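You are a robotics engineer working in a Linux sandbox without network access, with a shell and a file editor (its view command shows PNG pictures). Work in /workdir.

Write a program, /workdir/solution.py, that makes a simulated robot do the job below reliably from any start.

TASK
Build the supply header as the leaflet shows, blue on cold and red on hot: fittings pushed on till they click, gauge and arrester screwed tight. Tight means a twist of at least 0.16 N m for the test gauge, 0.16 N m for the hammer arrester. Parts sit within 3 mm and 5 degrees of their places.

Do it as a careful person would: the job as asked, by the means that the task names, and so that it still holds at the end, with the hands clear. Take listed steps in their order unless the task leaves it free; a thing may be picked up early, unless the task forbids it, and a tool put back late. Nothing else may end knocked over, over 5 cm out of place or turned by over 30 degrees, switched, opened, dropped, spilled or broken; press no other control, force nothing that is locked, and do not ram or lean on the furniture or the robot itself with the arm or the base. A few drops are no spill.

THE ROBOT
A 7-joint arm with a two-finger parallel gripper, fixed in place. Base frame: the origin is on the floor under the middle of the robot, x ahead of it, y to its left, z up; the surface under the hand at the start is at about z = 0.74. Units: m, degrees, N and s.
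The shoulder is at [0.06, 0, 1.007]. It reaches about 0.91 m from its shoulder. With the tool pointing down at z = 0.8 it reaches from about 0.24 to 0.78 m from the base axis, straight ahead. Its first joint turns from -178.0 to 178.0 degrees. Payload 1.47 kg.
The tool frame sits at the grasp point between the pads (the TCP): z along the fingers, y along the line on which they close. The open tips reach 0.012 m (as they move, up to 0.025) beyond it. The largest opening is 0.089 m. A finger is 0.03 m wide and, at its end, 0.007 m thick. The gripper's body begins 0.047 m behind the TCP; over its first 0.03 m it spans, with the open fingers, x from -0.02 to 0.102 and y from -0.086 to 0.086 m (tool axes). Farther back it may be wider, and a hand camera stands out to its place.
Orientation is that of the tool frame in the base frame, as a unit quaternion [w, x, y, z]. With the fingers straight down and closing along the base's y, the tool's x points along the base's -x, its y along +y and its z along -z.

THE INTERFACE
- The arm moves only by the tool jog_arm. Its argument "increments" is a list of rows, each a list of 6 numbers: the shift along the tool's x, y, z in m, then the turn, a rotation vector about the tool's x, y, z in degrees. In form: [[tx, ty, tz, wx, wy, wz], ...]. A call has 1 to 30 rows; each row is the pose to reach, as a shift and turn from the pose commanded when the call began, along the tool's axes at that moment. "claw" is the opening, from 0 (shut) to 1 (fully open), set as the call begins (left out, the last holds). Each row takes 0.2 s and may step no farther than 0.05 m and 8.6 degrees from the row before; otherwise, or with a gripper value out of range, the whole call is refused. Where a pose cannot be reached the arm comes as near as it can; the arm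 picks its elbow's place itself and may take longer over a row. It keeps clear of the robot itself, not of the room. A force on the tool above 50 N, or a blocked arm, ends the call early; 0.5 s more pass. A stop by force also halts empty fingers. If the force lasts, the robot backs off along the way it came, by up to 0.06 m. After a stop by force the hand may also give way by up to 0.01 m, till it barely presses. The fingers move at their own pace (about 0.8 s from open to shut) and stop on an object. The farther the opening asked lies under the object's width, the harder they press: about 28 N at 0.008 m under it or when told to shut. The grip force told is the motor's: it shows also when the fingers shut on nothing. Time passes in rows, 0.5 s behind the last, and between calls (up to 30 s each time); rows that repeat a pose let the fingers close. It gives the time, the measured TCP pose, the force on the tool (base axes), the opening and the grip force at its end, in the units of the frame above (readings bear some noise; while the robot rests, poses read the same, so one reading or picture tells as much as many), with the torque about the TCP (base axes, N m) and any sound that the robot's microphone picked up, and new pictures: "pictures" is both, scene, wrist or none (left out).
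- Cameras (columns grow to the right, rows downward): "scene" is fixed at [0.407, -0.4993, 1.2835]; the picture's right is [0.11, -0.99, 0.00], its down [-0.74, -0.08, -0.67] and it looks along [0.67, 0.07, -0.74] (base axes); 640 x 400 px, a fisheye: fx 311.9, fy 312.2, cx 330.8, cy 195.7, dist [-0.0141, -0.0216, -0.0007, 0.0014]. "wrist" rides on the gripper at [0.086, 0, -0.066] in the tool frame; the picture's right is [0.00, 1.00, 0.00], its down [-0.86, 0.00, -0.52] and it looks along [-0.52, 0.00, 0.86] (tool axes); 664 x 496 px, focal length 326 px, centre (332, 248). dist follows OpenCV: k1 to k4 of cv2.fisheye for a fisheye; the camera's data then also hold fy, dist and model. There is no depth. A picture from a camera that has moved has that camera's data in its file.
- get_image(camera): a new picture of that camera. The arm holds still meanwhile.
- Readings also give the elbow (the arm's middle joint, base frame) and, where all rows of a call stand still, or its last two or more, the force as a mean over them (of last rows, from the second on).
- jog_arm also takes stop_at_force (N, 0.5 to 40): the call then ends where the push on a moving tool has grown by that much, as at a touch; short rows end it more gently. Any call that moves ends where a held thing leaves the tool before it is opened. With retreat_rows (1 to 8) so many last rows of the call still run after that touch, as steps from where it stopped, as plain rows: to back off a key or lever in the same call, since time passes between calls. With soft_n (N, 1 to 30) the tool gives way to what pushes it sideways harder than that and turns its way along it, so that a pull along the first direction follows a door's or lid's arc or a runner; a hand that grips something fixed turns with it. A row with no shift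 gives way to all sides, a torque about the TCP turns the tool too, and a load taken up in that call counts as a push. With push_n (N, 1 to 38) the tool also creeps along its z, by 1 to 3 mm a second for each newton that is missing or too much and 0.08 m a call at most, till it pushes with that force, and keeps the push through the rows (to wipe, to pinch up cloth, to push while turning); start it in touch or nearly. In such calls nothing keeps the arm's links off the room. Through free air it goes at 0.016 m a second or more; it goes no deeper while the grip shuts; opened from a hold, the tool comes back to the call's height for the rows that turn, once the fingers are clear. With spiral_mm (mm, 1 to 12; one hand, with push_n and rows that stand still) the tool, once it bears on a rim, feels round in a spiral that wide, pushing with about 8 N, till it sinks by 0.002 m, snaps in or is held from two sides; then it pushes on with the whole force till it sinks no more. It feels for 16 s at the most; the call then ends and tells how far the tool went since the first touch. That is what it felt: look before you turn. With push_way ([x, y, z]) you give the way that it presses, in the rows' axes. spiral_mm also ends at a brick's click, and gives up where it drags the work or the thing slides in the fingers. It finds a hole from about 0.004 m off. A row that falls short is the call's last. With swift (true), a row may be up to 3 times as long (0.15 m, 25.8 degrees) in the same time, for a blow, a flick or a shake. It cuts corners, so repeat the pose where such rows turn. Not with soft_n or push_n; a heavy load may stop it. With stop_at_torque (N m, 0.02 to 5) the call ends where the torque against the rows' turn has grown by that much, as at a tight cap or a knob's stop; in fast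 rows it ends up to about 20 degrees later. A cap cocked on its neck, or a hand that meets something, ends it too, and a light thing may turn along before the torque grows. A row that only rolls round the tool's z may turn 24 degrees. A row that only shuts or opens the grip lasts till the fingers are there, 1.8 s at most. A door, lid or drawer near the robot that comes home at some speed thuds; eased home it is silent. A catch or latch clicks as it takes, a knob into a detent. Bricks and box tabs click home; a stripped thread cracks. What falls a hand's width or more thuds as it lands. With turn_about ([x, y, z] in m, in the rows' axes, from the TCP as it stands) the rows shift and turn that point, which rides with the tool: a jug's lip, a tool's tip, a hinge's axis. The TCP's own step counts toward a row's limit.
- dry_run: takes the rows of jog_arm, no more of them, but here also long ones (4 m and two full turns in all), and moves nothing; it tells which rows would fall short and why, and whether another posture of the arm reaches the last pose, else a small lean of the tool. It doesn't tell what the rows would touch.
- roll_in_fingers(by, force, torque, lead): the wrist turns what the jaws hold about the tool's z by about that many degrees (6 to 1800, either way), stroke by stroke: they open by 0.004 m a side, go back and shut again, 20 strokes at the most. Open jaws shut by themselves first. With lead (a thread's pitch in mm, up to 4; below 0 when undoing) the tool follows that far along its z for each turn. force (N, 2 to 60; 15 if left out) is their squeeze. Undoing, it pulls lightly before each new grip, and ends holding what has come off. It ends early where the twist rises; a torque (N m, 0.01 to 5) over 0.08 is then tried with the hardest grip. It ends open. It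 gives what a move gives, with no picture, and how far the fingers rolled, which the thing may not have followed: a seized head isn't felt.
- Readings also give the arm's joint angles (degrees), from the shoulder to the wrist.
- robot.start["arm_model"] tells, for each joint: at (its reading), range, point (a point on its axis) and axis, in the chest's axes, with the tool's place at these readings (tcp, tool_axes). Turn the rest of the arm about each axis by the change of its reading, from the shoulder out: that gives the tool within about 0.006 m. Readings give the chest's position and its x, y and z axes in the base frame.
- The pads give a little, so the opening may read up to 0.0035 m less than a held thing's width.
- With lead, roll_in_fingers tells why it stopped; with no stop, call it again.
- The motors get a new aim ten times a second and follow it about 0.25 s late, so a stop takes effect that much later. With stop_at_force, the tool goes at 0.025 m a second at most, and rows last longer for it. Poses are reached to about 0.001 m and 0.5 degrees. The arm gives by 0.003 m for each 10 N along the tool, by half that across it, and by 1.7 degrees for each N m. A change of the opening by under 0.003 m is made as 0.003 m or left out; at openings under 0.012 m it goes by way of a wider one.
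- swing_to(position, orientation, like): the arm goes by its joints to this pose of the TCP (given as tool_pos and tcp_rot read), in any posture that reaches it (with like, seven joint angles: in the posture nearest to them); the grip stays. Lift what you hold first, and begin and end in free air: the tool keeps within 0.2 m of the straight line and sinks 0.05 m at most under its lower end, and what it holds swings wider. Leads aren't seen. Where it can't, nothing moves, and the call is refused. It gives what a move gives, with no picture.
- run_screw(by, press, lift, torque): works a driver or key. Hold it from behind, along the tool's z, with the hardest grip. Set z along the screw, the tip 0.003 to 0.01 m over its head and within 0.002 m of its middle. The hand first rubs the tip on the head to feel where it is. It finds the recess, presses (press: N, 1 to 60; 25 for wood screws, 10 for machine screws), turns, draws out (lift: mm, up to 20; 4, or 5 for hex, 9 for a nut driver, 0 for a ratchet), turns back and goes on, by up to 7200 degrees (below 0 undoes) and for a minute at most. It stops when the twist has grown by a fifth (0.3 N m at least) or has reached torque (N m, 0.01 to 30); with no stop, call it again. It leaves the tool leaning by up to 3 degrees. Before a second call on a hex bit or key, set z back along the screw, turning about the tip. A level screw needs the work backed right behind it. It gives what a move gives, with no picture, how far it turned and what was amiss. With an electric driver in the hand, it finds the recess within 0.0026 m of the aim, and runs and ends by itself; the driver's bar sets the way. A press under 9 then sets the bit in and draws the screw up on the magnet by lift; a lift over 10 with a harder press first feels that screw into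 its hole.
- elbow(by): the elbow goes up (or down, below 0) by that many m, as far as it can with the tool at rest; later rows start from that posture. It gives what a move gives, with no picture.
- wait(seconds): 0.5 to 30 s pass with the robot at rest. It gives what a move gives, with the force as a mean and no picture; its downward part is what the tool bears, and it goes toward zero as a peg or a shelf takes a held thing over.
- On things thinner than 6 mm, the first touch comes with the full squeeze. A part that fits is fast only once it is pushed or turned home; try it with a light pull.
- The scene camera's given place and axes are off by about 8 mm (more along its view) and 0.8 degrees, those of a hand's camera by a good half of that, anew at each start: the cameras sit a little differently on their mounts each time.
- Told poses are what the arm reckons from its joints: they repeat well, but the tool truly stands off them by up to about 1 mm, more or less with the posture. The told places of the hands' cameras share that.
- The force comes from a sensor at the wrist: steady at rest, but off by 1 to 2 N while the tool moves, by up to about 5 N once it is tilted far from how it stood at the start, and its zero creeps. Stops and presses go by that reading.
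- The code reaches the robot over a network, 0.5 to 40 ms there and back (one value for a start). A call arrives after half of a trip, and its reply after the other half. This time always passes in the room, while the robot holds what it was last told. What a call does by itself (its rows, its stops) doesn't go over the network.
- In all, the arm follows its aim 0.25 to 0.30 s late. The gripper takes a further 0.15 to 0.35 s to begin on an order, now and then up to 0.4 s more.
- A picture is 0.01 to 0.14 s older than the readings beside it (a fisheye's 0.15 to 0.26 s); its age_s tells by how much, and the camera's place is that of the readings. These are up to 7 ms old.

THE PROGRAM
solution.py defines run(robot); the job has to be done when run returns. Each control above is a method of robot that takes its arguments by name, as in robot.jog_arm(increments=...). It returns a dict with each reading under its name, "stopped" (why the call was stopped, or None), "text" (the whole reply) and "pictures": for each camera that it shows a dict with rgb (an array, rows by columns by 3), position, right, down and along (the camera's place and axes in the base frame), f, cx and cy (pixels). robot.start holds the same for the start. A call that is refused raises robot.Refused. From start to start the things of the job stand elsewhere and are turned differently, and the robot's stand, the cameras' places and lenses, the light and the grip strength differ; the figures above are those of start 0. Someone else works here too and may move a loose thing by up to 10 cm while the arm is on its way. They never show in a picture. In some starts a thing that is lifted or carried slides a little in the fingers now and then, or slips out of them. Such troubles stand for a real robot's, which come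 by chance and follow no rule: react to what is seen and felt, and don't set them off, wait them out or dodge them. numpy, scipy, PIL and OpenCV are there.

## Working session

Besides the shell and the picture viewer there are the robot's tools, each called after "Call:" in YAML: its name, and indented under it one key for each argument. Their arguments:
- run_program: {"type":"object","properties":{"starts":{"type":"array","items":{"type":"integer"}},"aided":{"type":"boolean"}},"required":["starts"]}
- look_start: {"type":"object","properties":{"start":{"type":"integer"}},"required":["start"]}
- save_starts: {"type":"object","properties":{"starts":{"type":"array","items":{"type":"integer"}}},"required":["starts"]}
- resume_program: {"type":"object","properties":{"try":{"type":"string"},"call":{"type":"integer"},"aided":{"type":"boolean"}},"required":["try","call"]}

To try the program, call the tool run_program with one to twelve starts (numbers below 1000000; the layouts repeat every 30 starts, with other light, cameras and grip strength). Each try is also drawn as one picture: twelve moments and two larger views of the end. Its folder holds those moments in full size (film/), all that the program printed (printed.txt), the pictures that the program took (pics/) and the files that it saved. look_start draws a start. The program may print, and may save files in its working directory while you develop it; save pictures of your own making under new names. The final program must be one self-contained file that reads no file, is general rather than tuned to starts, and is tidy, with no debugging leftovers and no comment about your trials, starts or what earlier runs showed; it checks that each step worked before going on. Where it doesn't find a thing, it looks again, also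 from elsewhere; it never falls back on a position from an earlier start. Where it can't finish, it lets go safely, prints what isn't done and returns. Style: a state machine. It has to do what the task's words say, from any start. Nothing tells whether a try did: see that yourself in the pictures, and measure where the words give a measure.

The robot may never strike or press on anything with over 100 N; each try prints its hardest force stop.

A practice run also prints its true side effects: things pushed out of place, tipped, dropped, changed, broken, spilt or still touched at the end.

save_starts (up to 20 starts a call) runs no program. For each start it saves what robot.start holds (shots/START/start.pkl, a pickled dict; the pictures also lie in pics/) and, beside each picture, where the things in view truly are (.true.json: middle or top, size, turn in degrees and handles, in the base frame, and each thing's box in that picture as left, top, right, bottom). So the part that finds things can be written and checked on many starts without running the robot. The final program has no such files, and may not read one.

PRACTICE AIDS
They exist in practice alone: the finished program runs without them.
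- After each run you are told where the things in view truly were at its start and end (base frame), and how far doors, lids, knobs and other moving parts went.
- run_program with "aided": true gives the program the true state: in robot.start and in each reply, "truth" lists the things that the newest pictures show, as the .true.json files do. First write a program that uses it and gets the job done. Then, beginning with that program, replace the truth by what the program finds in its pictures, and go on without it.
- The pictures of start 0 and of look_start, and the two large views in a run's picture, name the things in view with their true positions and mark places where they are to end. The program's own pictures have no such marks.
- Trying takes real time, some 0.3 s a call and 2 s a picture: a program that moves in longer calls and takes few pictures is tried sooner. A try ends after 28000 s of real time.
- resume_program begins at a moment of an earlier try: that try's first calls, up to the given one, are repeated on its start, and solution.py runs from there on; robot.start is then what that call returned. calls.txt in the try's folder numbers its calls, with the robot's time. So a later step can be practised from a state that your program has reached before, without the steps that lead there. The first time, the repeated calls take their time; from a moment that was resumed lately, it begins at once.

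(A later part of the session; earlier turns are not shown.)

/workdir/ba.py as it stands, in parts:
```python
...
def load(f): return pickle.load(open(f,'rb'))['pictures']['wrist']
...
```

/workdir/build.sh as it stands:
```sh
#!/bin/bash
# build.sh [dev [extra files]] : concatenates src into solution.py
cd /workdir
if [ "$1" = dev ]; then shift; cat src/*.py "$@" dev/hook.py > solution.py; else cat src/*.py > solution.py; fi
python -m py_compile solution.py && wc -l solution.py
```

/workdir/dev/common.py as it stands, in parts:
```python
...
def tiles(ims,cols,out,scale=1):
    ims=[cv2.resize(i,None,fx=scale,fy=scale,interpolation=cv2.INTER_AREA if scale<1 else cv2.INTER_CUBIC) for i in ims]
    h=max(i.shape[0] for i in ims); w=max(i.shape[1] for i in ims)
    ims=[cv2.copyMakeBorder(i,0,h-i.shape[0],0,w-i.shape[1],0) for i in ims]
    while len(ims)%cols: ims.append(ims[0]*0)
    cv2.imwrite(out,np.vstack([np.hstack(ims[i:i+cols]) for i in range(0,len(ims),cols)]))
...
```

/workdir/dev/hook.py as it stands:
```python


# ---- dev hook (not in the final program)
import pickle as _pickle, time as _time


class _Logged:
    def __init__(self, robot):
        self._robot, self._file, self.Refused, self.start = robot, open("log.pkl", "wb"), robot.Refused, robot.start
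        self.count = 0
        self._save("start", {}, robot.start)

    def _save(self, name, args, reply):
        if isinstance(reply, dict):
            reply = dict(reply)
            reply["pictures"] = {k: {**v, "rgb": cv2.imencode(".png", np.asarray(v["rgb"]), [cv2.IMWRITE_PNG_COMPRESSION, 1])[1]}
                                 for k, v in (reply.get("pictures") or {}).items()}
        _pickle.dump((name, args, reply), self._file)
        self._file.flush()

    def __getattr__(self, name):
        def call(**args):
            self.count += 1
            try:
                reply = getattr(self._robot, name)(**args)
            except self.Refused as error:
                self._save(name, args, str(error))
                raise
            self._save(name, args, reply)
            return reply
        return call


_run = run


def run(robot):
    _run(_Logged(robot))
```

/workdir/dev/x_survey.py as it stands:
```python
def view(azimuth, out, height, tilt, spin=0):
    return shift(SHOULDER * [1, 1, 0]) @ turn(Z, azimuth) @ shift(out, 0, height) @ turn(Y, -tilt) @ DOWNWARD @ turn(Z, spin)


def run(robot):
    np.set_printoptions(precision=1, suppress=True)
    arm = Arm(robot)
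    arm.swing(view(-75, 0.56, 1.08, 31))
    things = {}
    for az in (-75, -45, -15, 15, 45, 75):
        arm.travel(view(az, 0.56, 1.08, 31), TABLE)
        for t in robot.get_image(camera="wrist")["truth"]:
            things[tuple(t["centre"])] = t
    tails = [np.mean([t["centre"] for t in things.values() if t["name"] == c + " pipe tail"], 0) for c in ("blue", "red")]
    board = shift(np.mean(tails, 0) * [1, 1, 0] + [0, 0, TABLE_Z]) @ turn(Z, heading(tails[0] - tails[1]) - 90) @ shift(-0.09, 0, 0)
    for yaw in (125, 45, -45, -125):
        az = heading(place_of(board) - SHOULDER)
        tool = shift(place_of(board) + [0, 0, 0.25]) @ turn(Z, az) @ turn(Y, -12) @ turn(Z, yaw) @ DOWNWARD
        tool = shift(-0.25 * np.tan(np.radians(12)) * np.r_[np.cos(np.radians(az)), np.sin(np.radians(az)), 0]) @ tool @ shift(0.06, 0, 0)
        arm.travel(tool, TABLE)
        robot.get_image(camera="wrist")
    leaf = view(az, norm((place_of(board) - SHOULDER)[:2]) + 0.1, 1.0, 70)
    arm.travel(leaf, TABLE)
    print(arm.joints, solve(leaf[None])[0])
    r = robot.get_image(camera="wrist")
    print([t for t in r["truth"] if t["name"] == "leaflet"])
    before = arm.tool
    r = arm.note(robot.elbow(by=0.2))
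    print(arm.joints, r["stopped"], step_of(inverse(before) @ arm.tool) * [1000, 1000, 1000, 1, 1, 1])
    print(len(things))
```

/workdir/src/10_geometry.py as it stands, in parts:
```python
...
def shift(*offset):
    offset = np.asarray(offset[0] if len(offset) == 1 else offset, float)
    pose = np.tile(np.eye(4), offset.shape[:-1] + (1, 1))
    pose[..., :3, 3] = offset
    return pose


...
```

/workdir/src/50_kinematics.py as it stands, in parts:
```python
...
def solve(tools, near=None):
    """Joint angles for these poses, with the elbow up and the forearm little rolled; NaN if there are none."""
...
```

Call:
run_program:
  starts: [0,1,2,3,4,5,6,7,8,9]
  aided: true

```text
start 0: the program ran to its end; ended at 60 s after 51 calls; force stops 0; side effects: none; picture: runs/012_start0/film.png
truly, at the start (base frame, m): blue shut-off valve middle [0.736, -0.012, 0.751], turned 30.0 degrees; blue pipe tail middle [0.7, 0.24, 0.785], turned -90.0 degrees; brass end cap middle [0.42, 0.005, 0.754], turned -61.0 degrees; blue shut-off valve middle [0.677, 0.35, 0.751], turned -73.0 degrees; blue pipe tail middle [0.7, 0.19, 0.785], turned -90.0 degrees; brass end cap middle [0.499, 0.188, 0.754], turned -77.0 degrees; brass end cap middle [0.538, 0.355, 0.754], turned 24.0 degrees; test gauge middle [0.722, -0.093, 0.764], turned -108.0 degrees; red shut-off valve middle [0.744, -0.211, 0.751], turned -104.0 degrees; red pipe tail middle [0.7, -0.46, 0.785], turned -90.0 degrees; brass end cap middle [0.413, -0.105, 0.754], turned -75.0 degrees; red shut-off valve middle [0.594, -0.412, 0.751], turned 21.0 degrees; red pipe tail middle [0.7, -0.41, 0.785], turned -90.0 degrees; brass end cap middle [0.648, -0.524, 0.754], turned 95.0 degrees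; brass end cap middle [0.747, -0.294, 0.754], turned 60.0 degrees; hammer arrester middle [0.411, -0.504, 0.754], turned 40.0 degrees
truly, at the end (base frame, m): blue shut-off valve middle [0.736, -0.012, 0.751], turned 30.0 degrees; blue pipe tail middle [0.7, 0.24, 0.785], turned -90.0 degrees; brass end cap middle [0.42, 0.005, 0.754], turned -61.0 degrees; blue shut-off valve middle [0.677, 0.35, 0.751], turned -73.0 degrees; blue pipe tail middle [0.7, 0.19, 0.785], turned -90.0 degrees; test gauge middle [0.722, -0.093, 0.764], turned -108.0 degrees; red shut-off valve middle [0.744, -0.211, 0.751], turned -104.0 degrees; red pipe tail middle [0.7, -0.46, 0.785], turned -90.0 degrees; brass end cap middle [0.413, -0.105, 0.754], turned -75.0 degrees; red shut-off valve middle [0.594, -0.412, 0.751], turned 21.0 degrees; red pipe tail middle [0.7, -0.41, 0.785], turned -90.0 degrees; brass end cap middle [0.648, -0.524, 0.754], turned 95.0 degrees; brass end cap middle [0.747, -0.294, 0.754], turned 60.0 degrees; hammer arrester middle [0.411, -0.504, 0.754], turned 40.0 degrees; leaflet middle [0.919, -0.173, 0.873], turned -96.0 degrees
[ 11.1  23.3 -27.8 126.2 -11.1 -38.1  17.3] [-11.3  21.1  -0.  126.6   0.  -37.8   0. ]
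[]
[ 11.1  23.3 -27.8 126.2 -11.1 -38.1  17.4] None [ 0.   0.3  0.1  0.  -0.  -0. ]
16

start 1: the program ran to its end; ended at 62 s after 54 calls; force stops 0; side effects: none; picture: runs/012_start1/film.png
truly, at the start (base frame, m): blue shut-off valve middle [0.513, 0.326, 0.751], turned -92.0 degrees; blue pipe tail middle [0.7, 0.49, 0.785], turned -90.0 degrees; brass end cap middle [0.465, 0.123, 0.754], turned -153.0 degrees; blue shut-off valve middle [0.464, 0.259, 0.751], turned -65.0 degrees; blue pipe tail middle [0.7, 0.44, 0.785], turned -90.0 degrees; brass end cap middle [0.568, 0.435, 0.754], turned -45.0 degrees; brass end cap middle [0.583, 0.522, 0.754], turned 175.0 degrees; test gauge middle [0.647, 0.443, 0.764], turned 18.0 degrees; red shut-off valve middle [0.554, -0.059, 0.751], turned 63.0 degrees; red pipe tail middle [0.7, -0.21, 0.785], turned -90.0 degrees; brass end cap middle [0.709, -0.042, 0.754], turned -154.0 degrees; red shut-off valve middle [0.42, -0.054, 0.751], turned 166.0 degrees; red pipe tail middle [0.7, -0.16, 0.785], turned -90.0 degrees; brass end cap middle [0.597, -0.196, 0.754], turned 47.0 degrees; brass end cap middle [0.452, -0.178, 0.754], turned -147.0 degrees; hammer arrester middle [0.796, -0.099, 0.754], turned 27.0 degrees
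truly, at the end (base frame, m): blue shut-off valve middle [0.513, 0.326, 0.751], turned -92.0 degrees; blue pipe tail middle [0.7, 0.49, 0.785], turned -90.0 degrees; brass end cap middle [0.465, 0.123, 0.754], turned -153.0 degrees; blue shut-off valve middle [0.464, 0.259, 0.751], turned -65.0 degrees; blue pipe tail middle [0.7, 0.44, 0.785], turned -90.0 degrees; brass end cap middle [0.568, 0.435, 0.754], turned -45.0 degrees; brass end cap middle [0.583, 0.522, 0.754], turned 175.0 degrees; test gauge middle [0.647, 0.443, 0.764], turned 18.0 degrees; red shut-off valve middle [0.554, -0.059, 0.751], turned 63.0 degrees; red pipe tail middle [0.7, -0.21, 0.785], turned -90.0 degrees; brass end cap middle [0.709, -0.042, 0.754], turned -154.0 degrees; red shut-off valve middle [0.42, -0.054, 0.751], turned 166.0 degrees; red pipe tail middle [0.7, -0.16, 0.785], turned -90.0 degrees; brass end cap middle [0.597, -0.196, 0.754], turned 47.0 degrees; brass end cap middle [0.452, -0.178, 0.754], turned -147.0 degrees; hammer arrester middle [0.796, -0.099, 0.754], turned 27.0 degrees
[ 38.7  24.8 -31.4 124.3 -14.5 -37.7  21.7] [ 14.3  22.   -0.  125.1   0.  -37.2   0. ]
[]
[ 20.5  22.   -8.1 125.   -4.4 -36.6   5.7] None [ 0.4  0.4  0.1  0.  -0.   0. ]
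16

start 2: the program ran to its end; ended at 67 s after 57 calls; force stops 0; side effects: none; picture: runs/012_start2/film.png
truly, at the start (base frame, m): blue shut-off valve middle [0.772, 0.162, 0.751], turned -114.0 degrees; blue pipe tail middle [0.7, 0.34, 0.785], turned -90.0 degrees; brass end cap middle [0.753, 0.076, 0.754], turned -155.0 degrees; blue shut-off valve middle [0.776, 0.405, 0.751], turned -115.0 degrees; blue pipe tail middle [0.7, 0.29, 0.785], turned -90.0 degrees; brass end cap middle [0.531, 0.377, 0.754], turned 1.0 degrees; brass end cap middle [0.647, 0.199, 0.754], turned 108.0 degrees; test gauge middle [0.536, 0.457, 0.764], turned 12.0 degrees; red shut-off valve middle [0.622, -0.327, 0.751], turned 144.0 degrees; red pipe tail middle [0.7, -0.36, 0.785], turned -90.0 degrees; brass end cap middle [0.404, 0.015, 0.754], turned -147.0 degrees; red shut-off valve middle [0.542, -0.225, 0.751], turned 113.0 degrees; red pipe tail middle [0.7, -0.31, 0.785], turned -90.0 degrees; brass end cap middle [0.619, -0.245, 0.754], turned 137.0 degrees; brass end cap middle [0.753, -0.089, 0.754], turned -176.0 degrees
truly, at the end (base frame, m): blue shut-off valve middle [0.772, 0.162, 0.751], turned -114.0 degrees; blue pipe tail middle [0.7, 0.34, 0.785], turned -90.0 degrees; brass end cap middle [0.753, 0.076, 0.754], turned -155.0 degrees; blue shut-off valve middle [0.776, 0.405, 0.751], turned -115.0 degrees; blue pipe tail middle [0.7, 0.29, 0.785], turned -90.0 degrees; brass end cap middle [0.531, 0.377, 0.754], turned 1.0 degrees; brass end cap middle [0.647, 0.199, 0.754], turned 108.0 degrees; test gauge middle [0.536, 0.457, 0.764], turned 12.0 degrees; red shut-off valve middle [0.622, -0.327, 0.751],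 turned 144.0 degrees; brass end cap middle [0.404, 0.015, 0.754], turned -147.0 degrees; red shut-off valve middle [0.542, -0.225, 0.751], turned 113.0 degrees; red pipe tail middle [0.7, -0.31, 0.785], turned -90.0 degrees; brass end cap middle [0.619, -0.245, 0.754], turned 137.0 degrees; brass end cap middle [0.753, -0.089, 0.754], turned -176.0 degrees; leaflet middle [0.89, -0.105, 0.873], turned -91.0 degrees
[ 16.4  21.2 -21.1 128.8  -7.3 -39.6  12. ] [ -1.   19.6  -0.  129.1   0.  -38.7   0. ]
[{'name': 'leaflet', 'centre': [0.89, -0.105, 0.873], 'size': [0.42, 0.193, 0.265], 'yaw': -91.0, 'tilt': 0, 'foot_top_z': [0.74, 1.005]}]
[ 16.4  21.2 -21.1 128.8  -7.3 -39.6  12. ] None [ 0.2 -0.1 -0.1  0.  -0.  -0. ]
16

start 3: the program ran to its end; ended at 61 s after 55 calls; force stops 0; side effects: none; picture: runs/012_start3/film.png
truly, at the start (base frame, m): blue shut-off valve middle [0.489, 0.39, 0.751], turned 0.0 degrees; blue pipe tail middle [0.7, 0.44, 0.785], turned -90.0 degrees; brass end cap middle [0.718, 0.111, 0.754], turned -11.0 degrees; blue shut-off valve middle [0.596, 0.492, 0.751], turned 90.0 degrees; blue pipe tail middle [0.7, 0.39, 0.785], turned -90.0 degrees; brass end cap middle [0.779, 0.12, 0.754], turned -13.0 degrees; brass end cap middle [0.77, 0.308, 0.754], turned -118.0 degrees; test gauge middle [0.731, 0.192, 0.764], turned 136.0 degrees; red shut-off valve middle [0.515, -0.308, 0.751], turned -156.0 degrees; red pipe tail middle [0.7, -0.26, 0.785], turned -90.0 degrees; brass end cap middle [0.468, -0.139, 0.754], turned -95.0 degrees; red shut-off valve middle [0.737, 0.044, 0.751], turned 57.0 degrees; red pipe tail middle [0.7, -0.21, 0.785], turned -90.0 degrees; brass end cap middle [0.776, -0.322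, 0.754], turned -159.0 degrees; brass end cap middle [0.62, -0.329, 0.754], turned -159.0 degrees; hammer arrester middle [0.48, -0.211, 0.754], turned -90.0 degrees
truly, at the end (base frame, m): brass end cap middle [0.718, 0.111, 0.754], turned -11.0 degrees; blue pipe tail middle [0.7, 0.39, 0.785], turned -90.0 degrees; brass end cap middle [0.779, 0.12, 0.754], turned -13.0 degrees; brass end cap middle [0.77, 0.308, 0.754], turned -118.0 degrees; test gauge middle [0.731, 0.192, 0.764], turned 136.0 degrees; red shut-off valve middle [0.515, -0.308, 0.751], turned -156.0 degrees; red pipe tail middle [0.7, -0.26, 0.785], turned -90.0 degrees; brass end cap middle [0.468, -0.139, 0.754], turned -95.0 degrees; red shut-off valve middle [0.737, 0.044, 0.751], turned 57.0 degrees; red pipe tail middle [0.7, -0.21, 0.785], turned -90.0 degrees; brass end cap middle [0.776, -0.322, 0.754], turned -159.0 degrees; brass end cap middle [0.62, -0.329, 0.754], turned -159.0 degrees; hammer arrester middle [0.48, -0.211, 0.754], turned -90.0 degrees; leaflet middle [0.92, 0.133, 0.873], turned -92.0 degrees
[ 29.1  22.2 -24.6 127.1  -9.9 -38.3  15.1] [  9.3  20.6  -0.  127.5   0.  -38.1   0. ]
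[]
[ 29.1  22.3 -24.6 127.   -9.8 -38.4  15.1] None [-0.8  0.3  0.5 -0.1  0.   0.1]
16

start 4: the program ran to its end; ended at 66 s after 57 calls; force stops 0; side effects: none; picture: runs/012_start4/film.png
truly, at the start (base frame, m): blue shut-off valve middle [0.567, 0.385, 0.751], turned -116.0 degrees; blue pipe tail middle [0.75, 0.54, 0.785], turned -90.0 degrees; brass end cap middle [0.814, 0.304, 0.754], turned 173.0 degrees; blue shut-off valve middle [0.46, 0.467, 0.751], turned -153.0 degrees; blue pipe tail middle [0.75, 0.49, 0.785], turned -90.0 degrees; brass end cap middle [0.559, 0.219, 0.754], turned -179.0 degrees; brass end cap middle [0.611, 0.493, 0.754], turned -39.0 degrees; test gauge middle [0.676, 0.476, 0.764], turned -108.0 degrees; red shut-off valve middle [0.764, 0.011, 0.751], turned 116.0 degrees; red pipe tail middle [0.75, -0.16, 0.785], turned -90.0 degrees; brass end cap middle [0.681, -0.243, 0.754], turned 124.0 degrees; red shut-off valve middle [0.529, 0.02, 0.751], turned 101.0 degrees; red pipe tail middle [0.75, -0.11, 0.785], turned -90.0 degrees; brass end cap middle [0.611, -0.016, 0.754], turned -60.0 degrees; brass end cap middle [0.619, -0.112, 0.754], turned 101.0 degrees; hammer arrester middle [0.839, 0.235, 0.754], turned 106.0 degrees
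truly, at the end (base frame, m): blue shut-off valve middle [0.567, 0.385, 0.751], turned -116.0 degrees; blue pipe tail middle [0.75, 0.54, 0.785], turned -90.0 degrees; brass end cap middle [0.814, 0.304, 0.754], turned 173.0 degrees; blue shut-off valve middle [0.46, 0.467, 0.751], turned -153.0 degrees; blue pipe tail middle [0.75, 0.49, 0.785], turned -90.0 degrees; brass end cap middle [0.559, 0.219, 0.754], turned -179.0 degrees; brass end cap middle [0.611, 0.493, 0.754], turned -39.0 degrees; test gauge middle [0.676, 0.476, 0.764], turned -108.0 degrees; red shut-off valve middle [0.764, 0.011, 0.751], turned 116.0 degrees; red pipe tail middle [0.75, -0.16, 0.785], turned -90.0 degrees; brass end cap middle [0.681, -0.243, 0.754], turned 124.0 degrees; red shut-off valve middle [0.529, 0.02, 0.751], turned 101.0 degrees; red pipe tail middle [0.75, -0.11, 0.785], turned -90.0 degrees; brass end cap middle [0.611, -0.016, 0.754], turned -60.0 degrees; brass end cap middle [0.619, -0.112, 0.754], turned 101.0 degrees; hammer arrester middle [0.839, 0.235, 0.754], turned 106.0 degrees
[ 39.2  34.7 -31.7 108.7 -19.7 -33.   31.5] [ 17.6  31.   -0.  110.1   0.  -31.1   0. ]
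[]
[ 32.1  32.5 -21.  109.6 -12.8 -31.9  20.3] None [ 0.  -0.3  0.1 -0.   0.   0. ]
16

start 5: the program ran to its end; ended at 63 s after 54 calls; force stops 0; side effects: none; picture: runs/012_start5/film.png
truly, at the start (base frame, m): blue shut-off valve middle [0.53, 0.426, 0.751], turned 88.0 degrees; blue pipe tail middle [0.7, 0.49, 0.785], turned -90.0 degrees; brass end cap middle [0.848, 0.353, 0.754], turned 32.0 degrees; blue shut-off valve middle [0.559, 0.353, 0.751], turned -74.0 degrees; blue pipe tail middle [0.7, 0.44, 0.785], turned -90.0 degrees; brass end cap middle [0.469, 0.187, 0.754], turned -180.0 degrees; brass end cap middle [0.58, 0.538, 0.754], turned 93.0 degrees; test gauge middle [0.471, 0.552, 0.764], turned 96.0 degrees; red shut-off valve middle [0.721, 0.17, 0.751], turned 163.0 degrees; red pipe tail middle [0.7, -0.21, 0.785], turned -90.0 degrees; brass end cap middle [0.541, -0.051, 0.754], turned 9.0 degrees; red shut-off valve middle [0.862, -0.183, 0.751], turned 102.0 degrees; red pipe tail middle [0.7, -0.16, 0.785], turned -90.0 degrees; brass end cap middle [0.703, -0.333, 0.754], turned 152.0 degrees; brass end cap middle [0.543, -0.127, 0.754], turned 135.0 degrees; hammer arrester middle [0.44, 0.096, 0.754], turned 84.0 degrees
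truly, at the end (base frame, m): blue shut-off valve middle [0.53, 0.426, 0.751], turned 88.0 degrees; blue pipe tail middle [0.7, 0.49, 0.785], turned -90.0 degrees; brass end cap middle [0.848, 0.353, 0.754], turned 32.0 degrees; blue shut-off valve middle [0.559, 0.353, 0.751], turned -74.0 degrees; blue pipe tail middle [0.7, 0.44, 0.785], turned -90.0 degrees; brass end cap middle [0.469, 0.187, 0.754], turned -180.0 degrees; brass end cap middle [0.58, 0.538, 0.754], turned 93.0 degrees; test gauge middle [0.471, 0.552, 0.764], turned 96.0 degrees; red shut-off valve middle [0.721, 0.17, 0.751], turned 163.0 degrees; brass end cap middle [0.541, -0.051, 0.754], turned 9.0 degrees; brass end cap middle [0.543, -0.127, 0.754], turned 135.0 degrees; hammer arrester middle [0.44, 0.096, 0.754], turned 84.0 degrees; leaflet middle [0.895, 0.076, 0.873], turned -90.0 degrees
[ 41.3  25.8 -34.2 124.4 -14.  -38.9  23. ] [ 14.3  22.   -0.  125.1   0.  -37.2   0. ]
[]
[ 28.9  23.1 -18.2 125.   -7.1 -38.   11.5] None [ 0.   0.  -0.2  0.1  0.   0.1]
16

start 6: the program ran to its end; ended at 61 s after 54 calls; force stops 0; side effects: none; picture: runs/012_start6/film.png
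truly, at the start (base frame, m): blue shut-off valve middle [0.686, 0.36, 0.751], turned 3.0 degrees; blue pipe tail middle [0.7, 0.24, 0.785], turned -90.0 degrees; brass end cap middle [0.362, 0.16, 0.754], turned 116.0 degrees; blue shut-off valve middle [0.758, 0.105, 0.751], turned 66.0 degrees; blue pipe tail middle [0.7, 0.19, 0.785], turned -90.0 degrees; brass end cap middle [0.796, -0.025, 0.754], turned -167.0 degrees; brass end cap middle [0.453, 0.035, 0.754], turned -70.0 degrees; test gauge middle [0.608, 0.163, 0.764], turned 20.0 degrees; red shut-off valve middle [0.376, -0.213, 0.751], turned 134.0 degrees; red pipe tail middle [0.7, -0.46, 0.785], turned -90.0 degrees; brass end cap middle [0.649, -0.396, 0.754], turned -132.0 degrees; red shut-off valve middle [0.469, -0.063, 0.751], turned 33.0 degrees; red pipe tail middle [0.7, -0.41, 0.785], turned -90.0 degrees; brass end cap middle [0.569, -0.351, 0.754], turned -65.0 degrees; brass end cap middle [0.572, -0.486, 0.754], turned 140.0 degrees; hammer arrester middle [0.512, -0.424, 0.754], turned -171.0 degrees
truly, at the end (base frame, m): blue shut-off valve middle [0.686, 0.36, 0.751], turned 3.0 degrees; blue shut-off valve middle [0.758, 0.105, 0.751], turned 66.0 degrees; brass end cap middle [0.796, -0.025, 0.754], turned -167.0 degrees; red shut-off valve middle [0.376, -0.213, 0.751], turned 134.0 degrees; red pipe tail middle [0.7, -0.46, 0.785], turned -90.0 degrees; brass end cap middle [0.649, -0.396, 0.754], turned -132.0 degrees; red shut-off valve middle [0.469, -0.063, 0.751], turned 33.0 degrees; red pipe tail middle [0.7, -0.41, 0.785], turned -90.0 degrees; brass end cap middle [0.569, -0.351, 0.754], turned -65.0 degrees; brass end cap middle [0.572, -0.486, 0.754],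 turned 140.0 degrees; hammer arrester middle [0.512, -0.424, 0.754], turned -171.0 degrees; leaflet middle [0.936, -0.041, 0.873], turned -93.0 degrees
[ 11.5  23.5 -28.6 126.1 -11.5 -38.6  18.2] [-11.3  21.1  -0.  126.6   0.  -37.8   0. ]
[]
[ 11.7  23.6 -28.6 126.1 -11.4 -38.6  18.1] None [-0.3 -0.6  0.1 -0.1 -0.1 -0.1]
16

start 7: the program ran to its end; ended at 64 s after 57 calls; force stops 0; side effects: none; picture: runs/012_start7/film.png
truly, at the start (base frame, m): blue shut-off valve middle [0.719, 0.028, 0.752], turned 175.0 degrees; blue pipe tail middle [0.7, 0.34, 0.785], turned -90.0 degrees; brass end cap middle [0.461, -0.009, 0.754], turned -129.0 degrees; blue shut-off valve middle [0.831, 0.356, 0.751], turned 143.0 degrees; blue pipe tail middle [0.7, 0.29, 0.785], turned -90.0 degrees; brass end cap middle [0.617, 0.231, 0.754], turned -44.0 degrees; brass end cap middle [0.561, 0.304, 0.754], turned 15.0 degrees; test gauge middle [0.509, 0.067, 0.764], turned 42.0 degrees; red shut-off valve middle [0.502, -0.301, 0.751], turned -21.0 degrees; red pipe tail middle [0.7, -0.36, 0.785], turned -90.0 degrees; brass end cap middle [0.744, -0.064, 0.754], turned -169.0 degrees; red shut-off valve middle [0.607, -0.399, 0.751], turned 77.0 degrees; red pipe tail middle [0.7, -0.31, 0.785], turned -90.0 degrees; brass end cap middle [0.812, -0.209, 0.754], turned 34.0 degrees; brass end cap middle [0.617, -0.249, 0.754], turned 43.0 degrees; hammer arrester middle [0.563, -0.278, 0.754], turned -2.0 degrees
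truly, at the end (base frame, m): blue shut-off valve middle [0.719, 0.028, 0.752], turned 175.0 degrees; brass end cap middle [0.461, -0.009, 0.754], turned -129.0 degrees; blue shut-off valve middle [0.831, 0.356, 0.751], turned 143.0 degrees; blue pipe tail middle [0.7, 0.29, 0.785], turned -90.0 degrees; test gauge middle [0.509, 0.067, 0.764], turned 42.0 degrees; red shut-off valve middle [0.502, -0.301, 0.751], turned -21.0 degrees; red pipe tail middle [0.7, -0.36, 0.785], turned -90.0 degrees; brass end cap middle [0.744, -0.064, 0.754], turned -169.0 degrees; red shut-off valve middle [0.607, -0.399, 0.751], turned 77.0 degrees; red pipe tail middle [0.7, -0.31, 0.785], turned -90.0 degrees; brass end cap middle [0.812, -0.209, 0.754], turned 34.0 degrees; brass end cap middle [0.617, -0.249, 0.754], turned 43.0 degrees; hammer arrester middle [0.563, -0.278, 0.754], turned -2.0 degrees; leaflet middle [0.894, 0.056, 0.873], turned -84.0 degrees
[ 19.2  21.7 -25.  128.7  -9.7 -40.   14.4] [ -1.   19.6  -0.  129.1   0.  -38.7   0. ]
[]
[ 19.2  21.7 -25.  128.7  -9.7 -39.9  14.4] None [ 0.  -0.3 -0.   0.  -0.  -0. ]
16

start 8: the program ran to its end; ended at 64 s after 57 calls; force stops 0; side effects: none; picture: runs/012_start8/film.png
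truly, at the start (base frame, m): blue shut-off valve middle [0.485, 0.153, 0.751], turned 144.0 degrees; blue pipe tail middle [0.7, 0.44, 0.785], turned -90.0 degrees; brass end cap middle [0.641, 0.294, 0.754], turned -105.0 degrees; blue shut-off valve middle [0.78, 0.33, 0.751], turned -38.0 degrees; blue pipe tail middle [0.7, 0.39, 0.785], turned -90.0 degrees; brass end cap middle [0.569, 0.357, 0.754], turned -81.0 degrees; brass end cap middle [0.649, 0.544, 0.754], turned 158.0 degrees; test gauge middle [0.473, 0.285, 0.764], turned -53.0 degrees; red shut-off valve middle [0.762, 0.146, 0.751], turned -71.0 degrees; red pipe tail middle [0.7, -0.26, 0.785], turned -90.0 degrees; brass end cap middle [0.79, -0.162, 0.754], turned 46.0 degrees; red shut-off valve middle [0.596, -0.146, 0.751], turned 143.0 degrees; red pipe tail middle [0.7, -0.21, 0.785], turned -90.0 degrees; brass end cap middle [0.428, -0.053, 0.754], turned 37.0 degrees; brass end cap middle [0.716, -0.372, 0.754], turned -5.0 degrees; hammer arrester middle [0.803, -0.269, 0.754], turned -3.0 degrees
truly, at the end (base frame, m): blue shut-off valve middle [0.485, 0.153, 0.751], turned 144.0 degrees; blue pipe tail middle [0.7, 0.44, 0.785], turned -90.0 degrees; brass end cap middle [0.641, 0.294, 0.754], turned -105.0 degrees; blue shut-off valve middle [0.78, 0.33, 0.751], turned -38.0 degrees; blue pipe tail middle [0.7, 0.39, 0.785], turned -90.0 degrees; brass end cap middle [0.569, 0.357, 0.754], turned -81.0 degrees; brass end cap middle [0.649, 0.544, 0.754], turned 158.0 degrees; test gauge middle [0.473, 0.285, 0.764], turned -53.0 degrees; red shut-off valve middle [0.762, 0.146, 0.751], turned -71.0 degrees; brass end cap middle [0.79, -0.162, 0.754], turned 46.0 degrees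; red shut-off valve middle [0.596, -0.146, 0.751], turned 143.0 degrees; red pipe tail middle [0.7, -0.21, 0.785], turned -90.0 degrees; brass end cap middle [0.428, -0.053, 0.754], turned 37.0 degrees; hammer arrester middle [0.803, -0.269, 0.754], turned -3.0 degrees; leaflet middle [0.935, 0.087, 0.873], turned -87.0 degrees
[ 31.6  23.  -27.8 126.9 -11.4 -39.   17.3] [  9.3  20.6  -0.  127.5   0.  -38.1   0. ]
[]
[ 31.6  23.  -27.8 126.9 -11.4 -39.1  17.3] None [ 0.4  0.1 -0.1  0.  -0.   0. ]
16

start 9: the program ran to its end; ended at 61 s after 54 calls; force stops 0; side effects: none; picture: runs/012_start9/film.png
truly, at the start (base frame, m): blue shut-off valve middle [0.738, -0.009, 0.751], turned -135.0 degrees; blue pipe tail middle [0.7, 0.34, 0.785], turned -90.0 degrees; brass end cap middle [0.533, 0.347, 0.754], turned 49.0 degrees; blue shut-off valve middle [0.398, 0.082, 0.751], turned -103.0 degrees; blue pipe tail middle [0.7, 0.29, 0.785], turned -90.0 degrees; brass end cap middle [0.448, 0.381, 0.754], turned 66.0 degrees; brass end cap middle [0.765, 0.146, 0.754], turned 157.0 degrees; test gauge middle [0.638, 0.407, 0.764], turned 78.0 degrees; red shut-off valve middle [0.485, -0.006, 0.751], turned 97.0 degrees; red pipe tail middle [0.7, -0.36, 0.785], turned -90.0 degrees; brass end cap middle [0.655, -0.204, 0.754], turned -136.0 degrees; red shut-off valve middle [0.752, -0.156, 0.751], turned 54.0 degrees; red pipe tail middle [0.7, -0.31, 0.785], turned -90.0 degrees; brass end cap middle [0.486, -0.243, 0.754], turned 62.0 degrees; brass end cap middle [0.59, -0.276, 0.754], turned 109.0 degrees; hammer arrester middle [0.595, -0.42, 0.754], turned -9.0 degrees
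truly, at the end (base frame, m): blue shut-off valve middle [0.738, -0.009, 0.751], turned -135.0 degrees; blue pipe tail middle [0.7, 0.34, 0.785], turned -90.0 degrees; brass end cap middle [0.533, 0.347, 0.754], turned 49.0 degrees; blue shut-off valve middle [0.398, 0.082, 0.751], turned -103.0 degrees; blue pipe tail middle [0.7, 0.29, 0.785], turned -90.0 degrees; brass end cap middle [0.448, 0.381, 0.754], turned 66.0 degrees; brass end cap middle [0.765, 0.146, 0.754], turned 157.0 degrees; test gauge middle [0.638, 0.407, 0.764], turned 78.0 degrees; red shut-off valve middle [0.485, -0.006, 0.751], turned 97.0 degrees; red pipe tail middle [0.7, -0.36, 0.785], turned -90.0 degrees; red shut-off valve middle [0.752, -0.156, 0.751], turned 54.0 degrees; red pipe tail middle [0.7, -0.31, 0.785], turned -90.0 degrees; brass end cap middle [0.486, -0.243, 0.754], turned 62.0 degrees; brass end cap middle [0.59, -0.276, 0.754], turned 109.0 degrees; hammer arrester middle [0.595, -0.42, 0.754], turned -9.0 degrees; leaflet middle [0.927, 0.089, 0.873], turned -88.0 degrees
[ 23.   22.3 -29.8 128.6 -11.9 -40.2  18.2] [ -1.   19.6  -0.  129.1   0.  -38.7   0. ]
[{'name': 'leaflet', 'centre': [0.927, 0.089, 0.873], 'size': [0.42, 0.193, 0.265], 'yaw': -88.0, 'tilt': 0, 'foot_top_z': [0.74, 1.005]}]
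[ 23.   22.3 -29.9 128.6 -11.9 -40.2  18.2] None [ 0.1  0.  -0.1  0.2 -0.  -0. ]
16
```

```bash
cd /workdir; cat >> dev/common.py <<'E'
def readlog(d):
    out=[]; f=open(d+'/log.pkl','rb')
    while True:
        try: out.append(pickle.load(f))
        except EOFError: return out
def decode(reply):
    r=dict(reply); r['pictures']={k:{**v,'rgb':cv2.imdecode(v['rgb'],1)} for k,v in reply['pictures'].items()}; return r
def shots_of(d):
    L=readlog(d); out=[]; last=L[0][2]
    for name,args,r in L[1:]:
        if isinstance(r,dict):
            if 'tool_pos' in r: last=r
            if 'wrist' in r['pictures']:
                T=shift(last['tool_pos']); T[:3,:3]=Rotation.from_quat(np.roll(last['tcp_rot'],-1)).as_matrix()
                out.append((decode(r)['pictures']['wrist'],T,last['opening'],r.get('truth')))
    return out
E
python - <<'E'
import sys; sys.path.insert(0,'/workdir/dev')
from common import *
sh=shots_of('/workdir/runs/012_start4')
tiles([s[0]['rgb'][::-1,::-1,::-1] for s in sh],4,'/workdir/tmp/a.png',0.55)
ims=[shots_of(f'/workdir/runs/012_start{i}')[-1][0]['rgb'][::-1,::-1,::-1][:330,60:604] for i in range(1,10)]
tiles(ims,3,'/workdir/tmp/b.png',1)
E
```

```text
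(no output)
```

View /workdir/tmp/a.png

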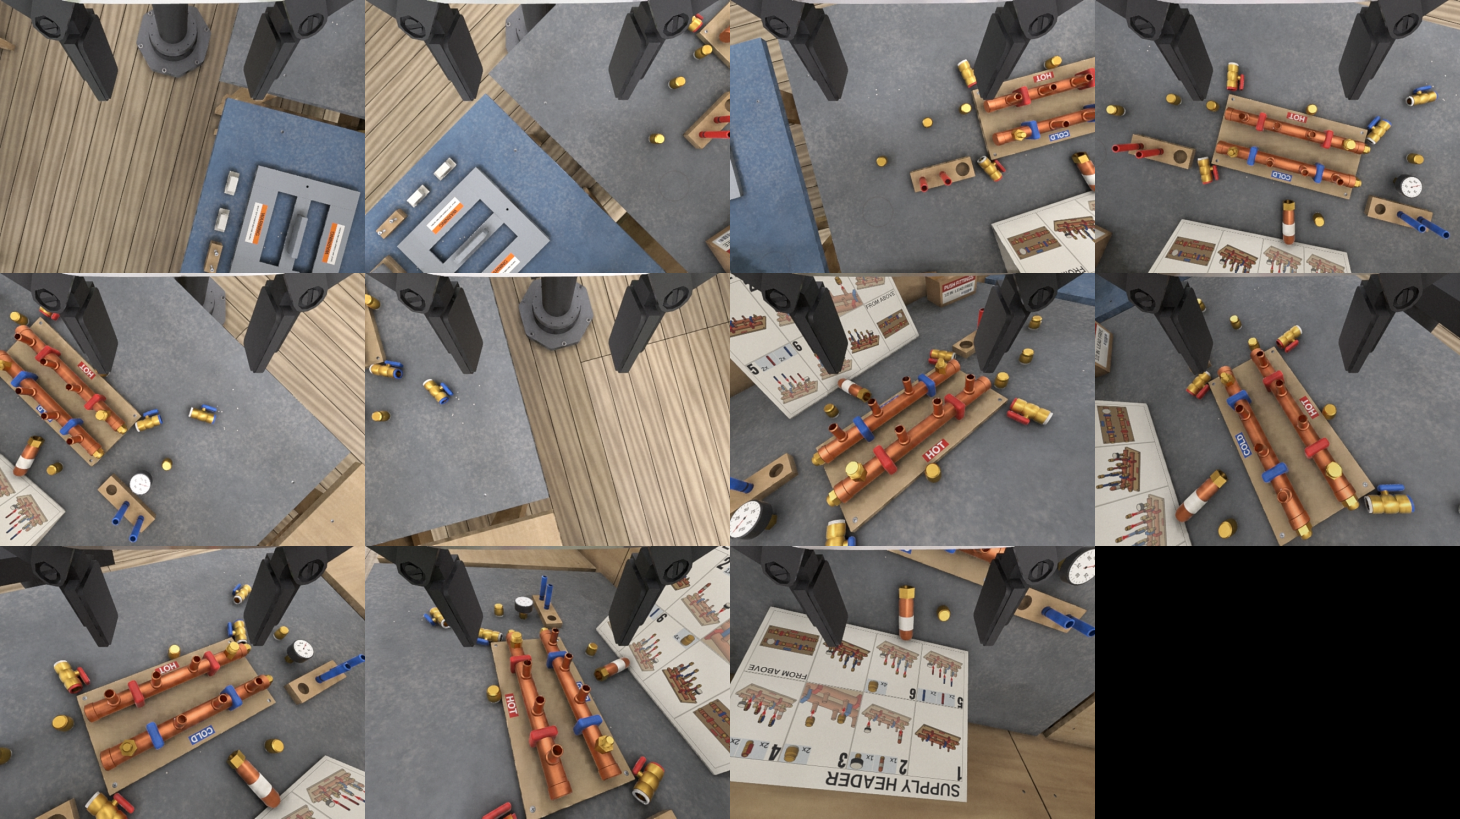

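View /workdir/tmp/b.png

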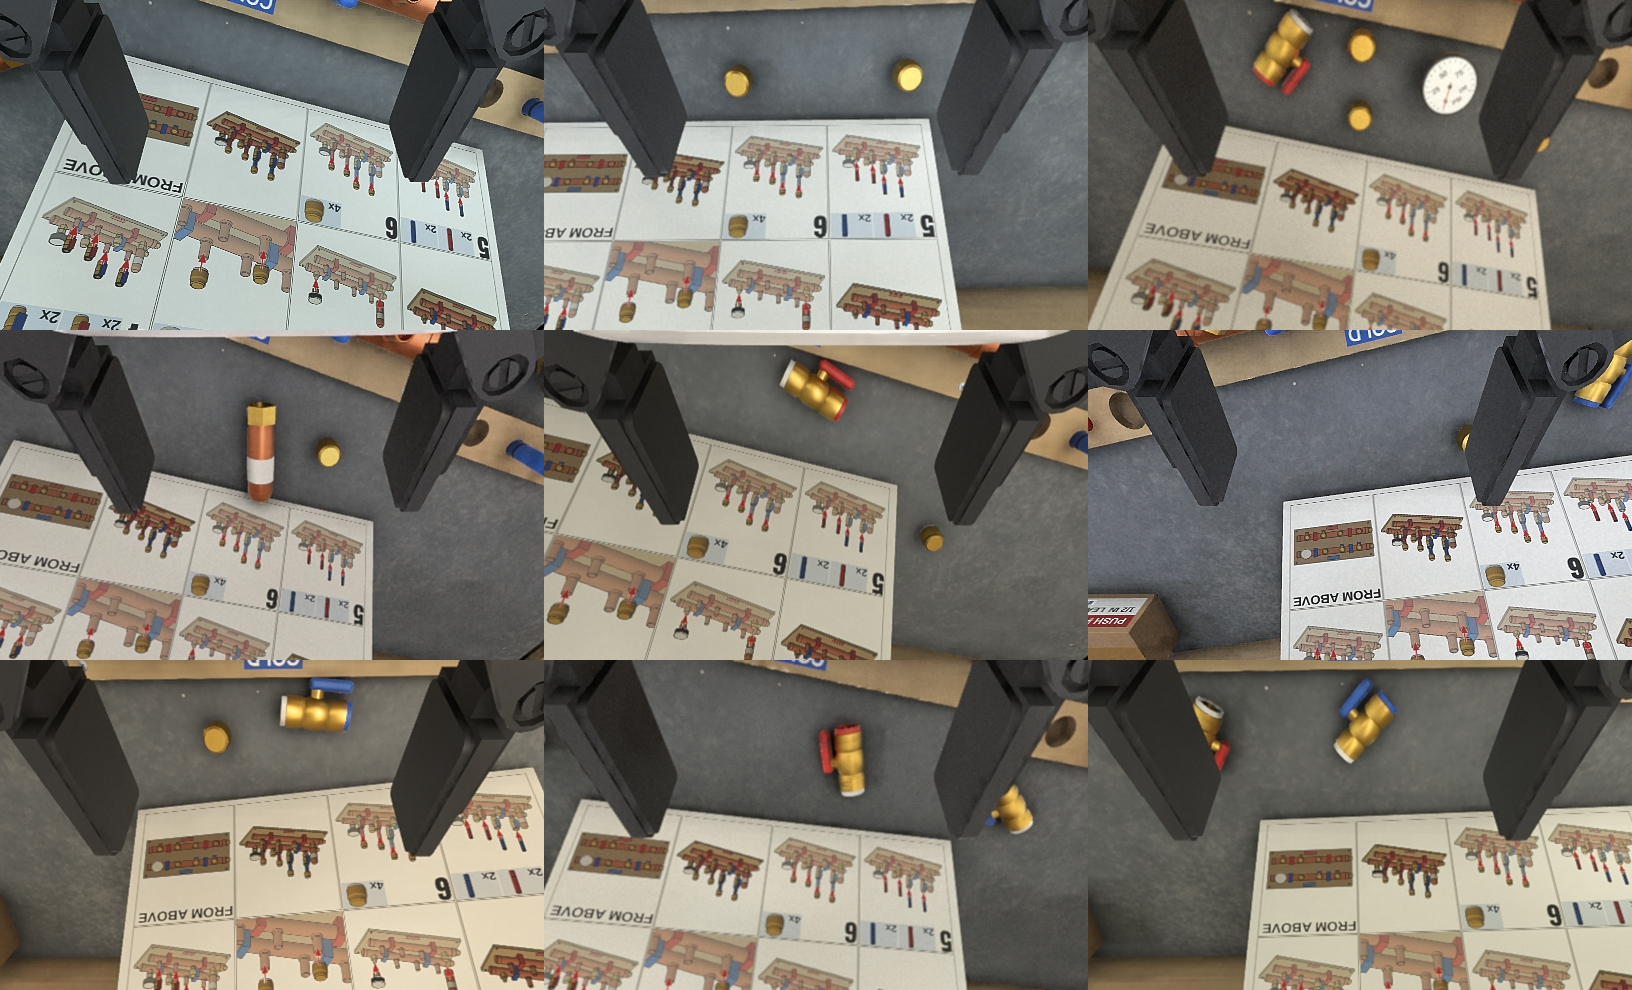

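```bash
cd /workdir; python - <<'E'
f='dev/x_survey.py'; s=open(f).read()
a=s.index('    print(arm.joints, solve(leaf'); s=s[:a]+'    robot.get_image(camera="wrist")\n'
open(f,'w').write(s)
E
./build.sh dev dev/x_survey.py
```

```text
857 solution.py
```

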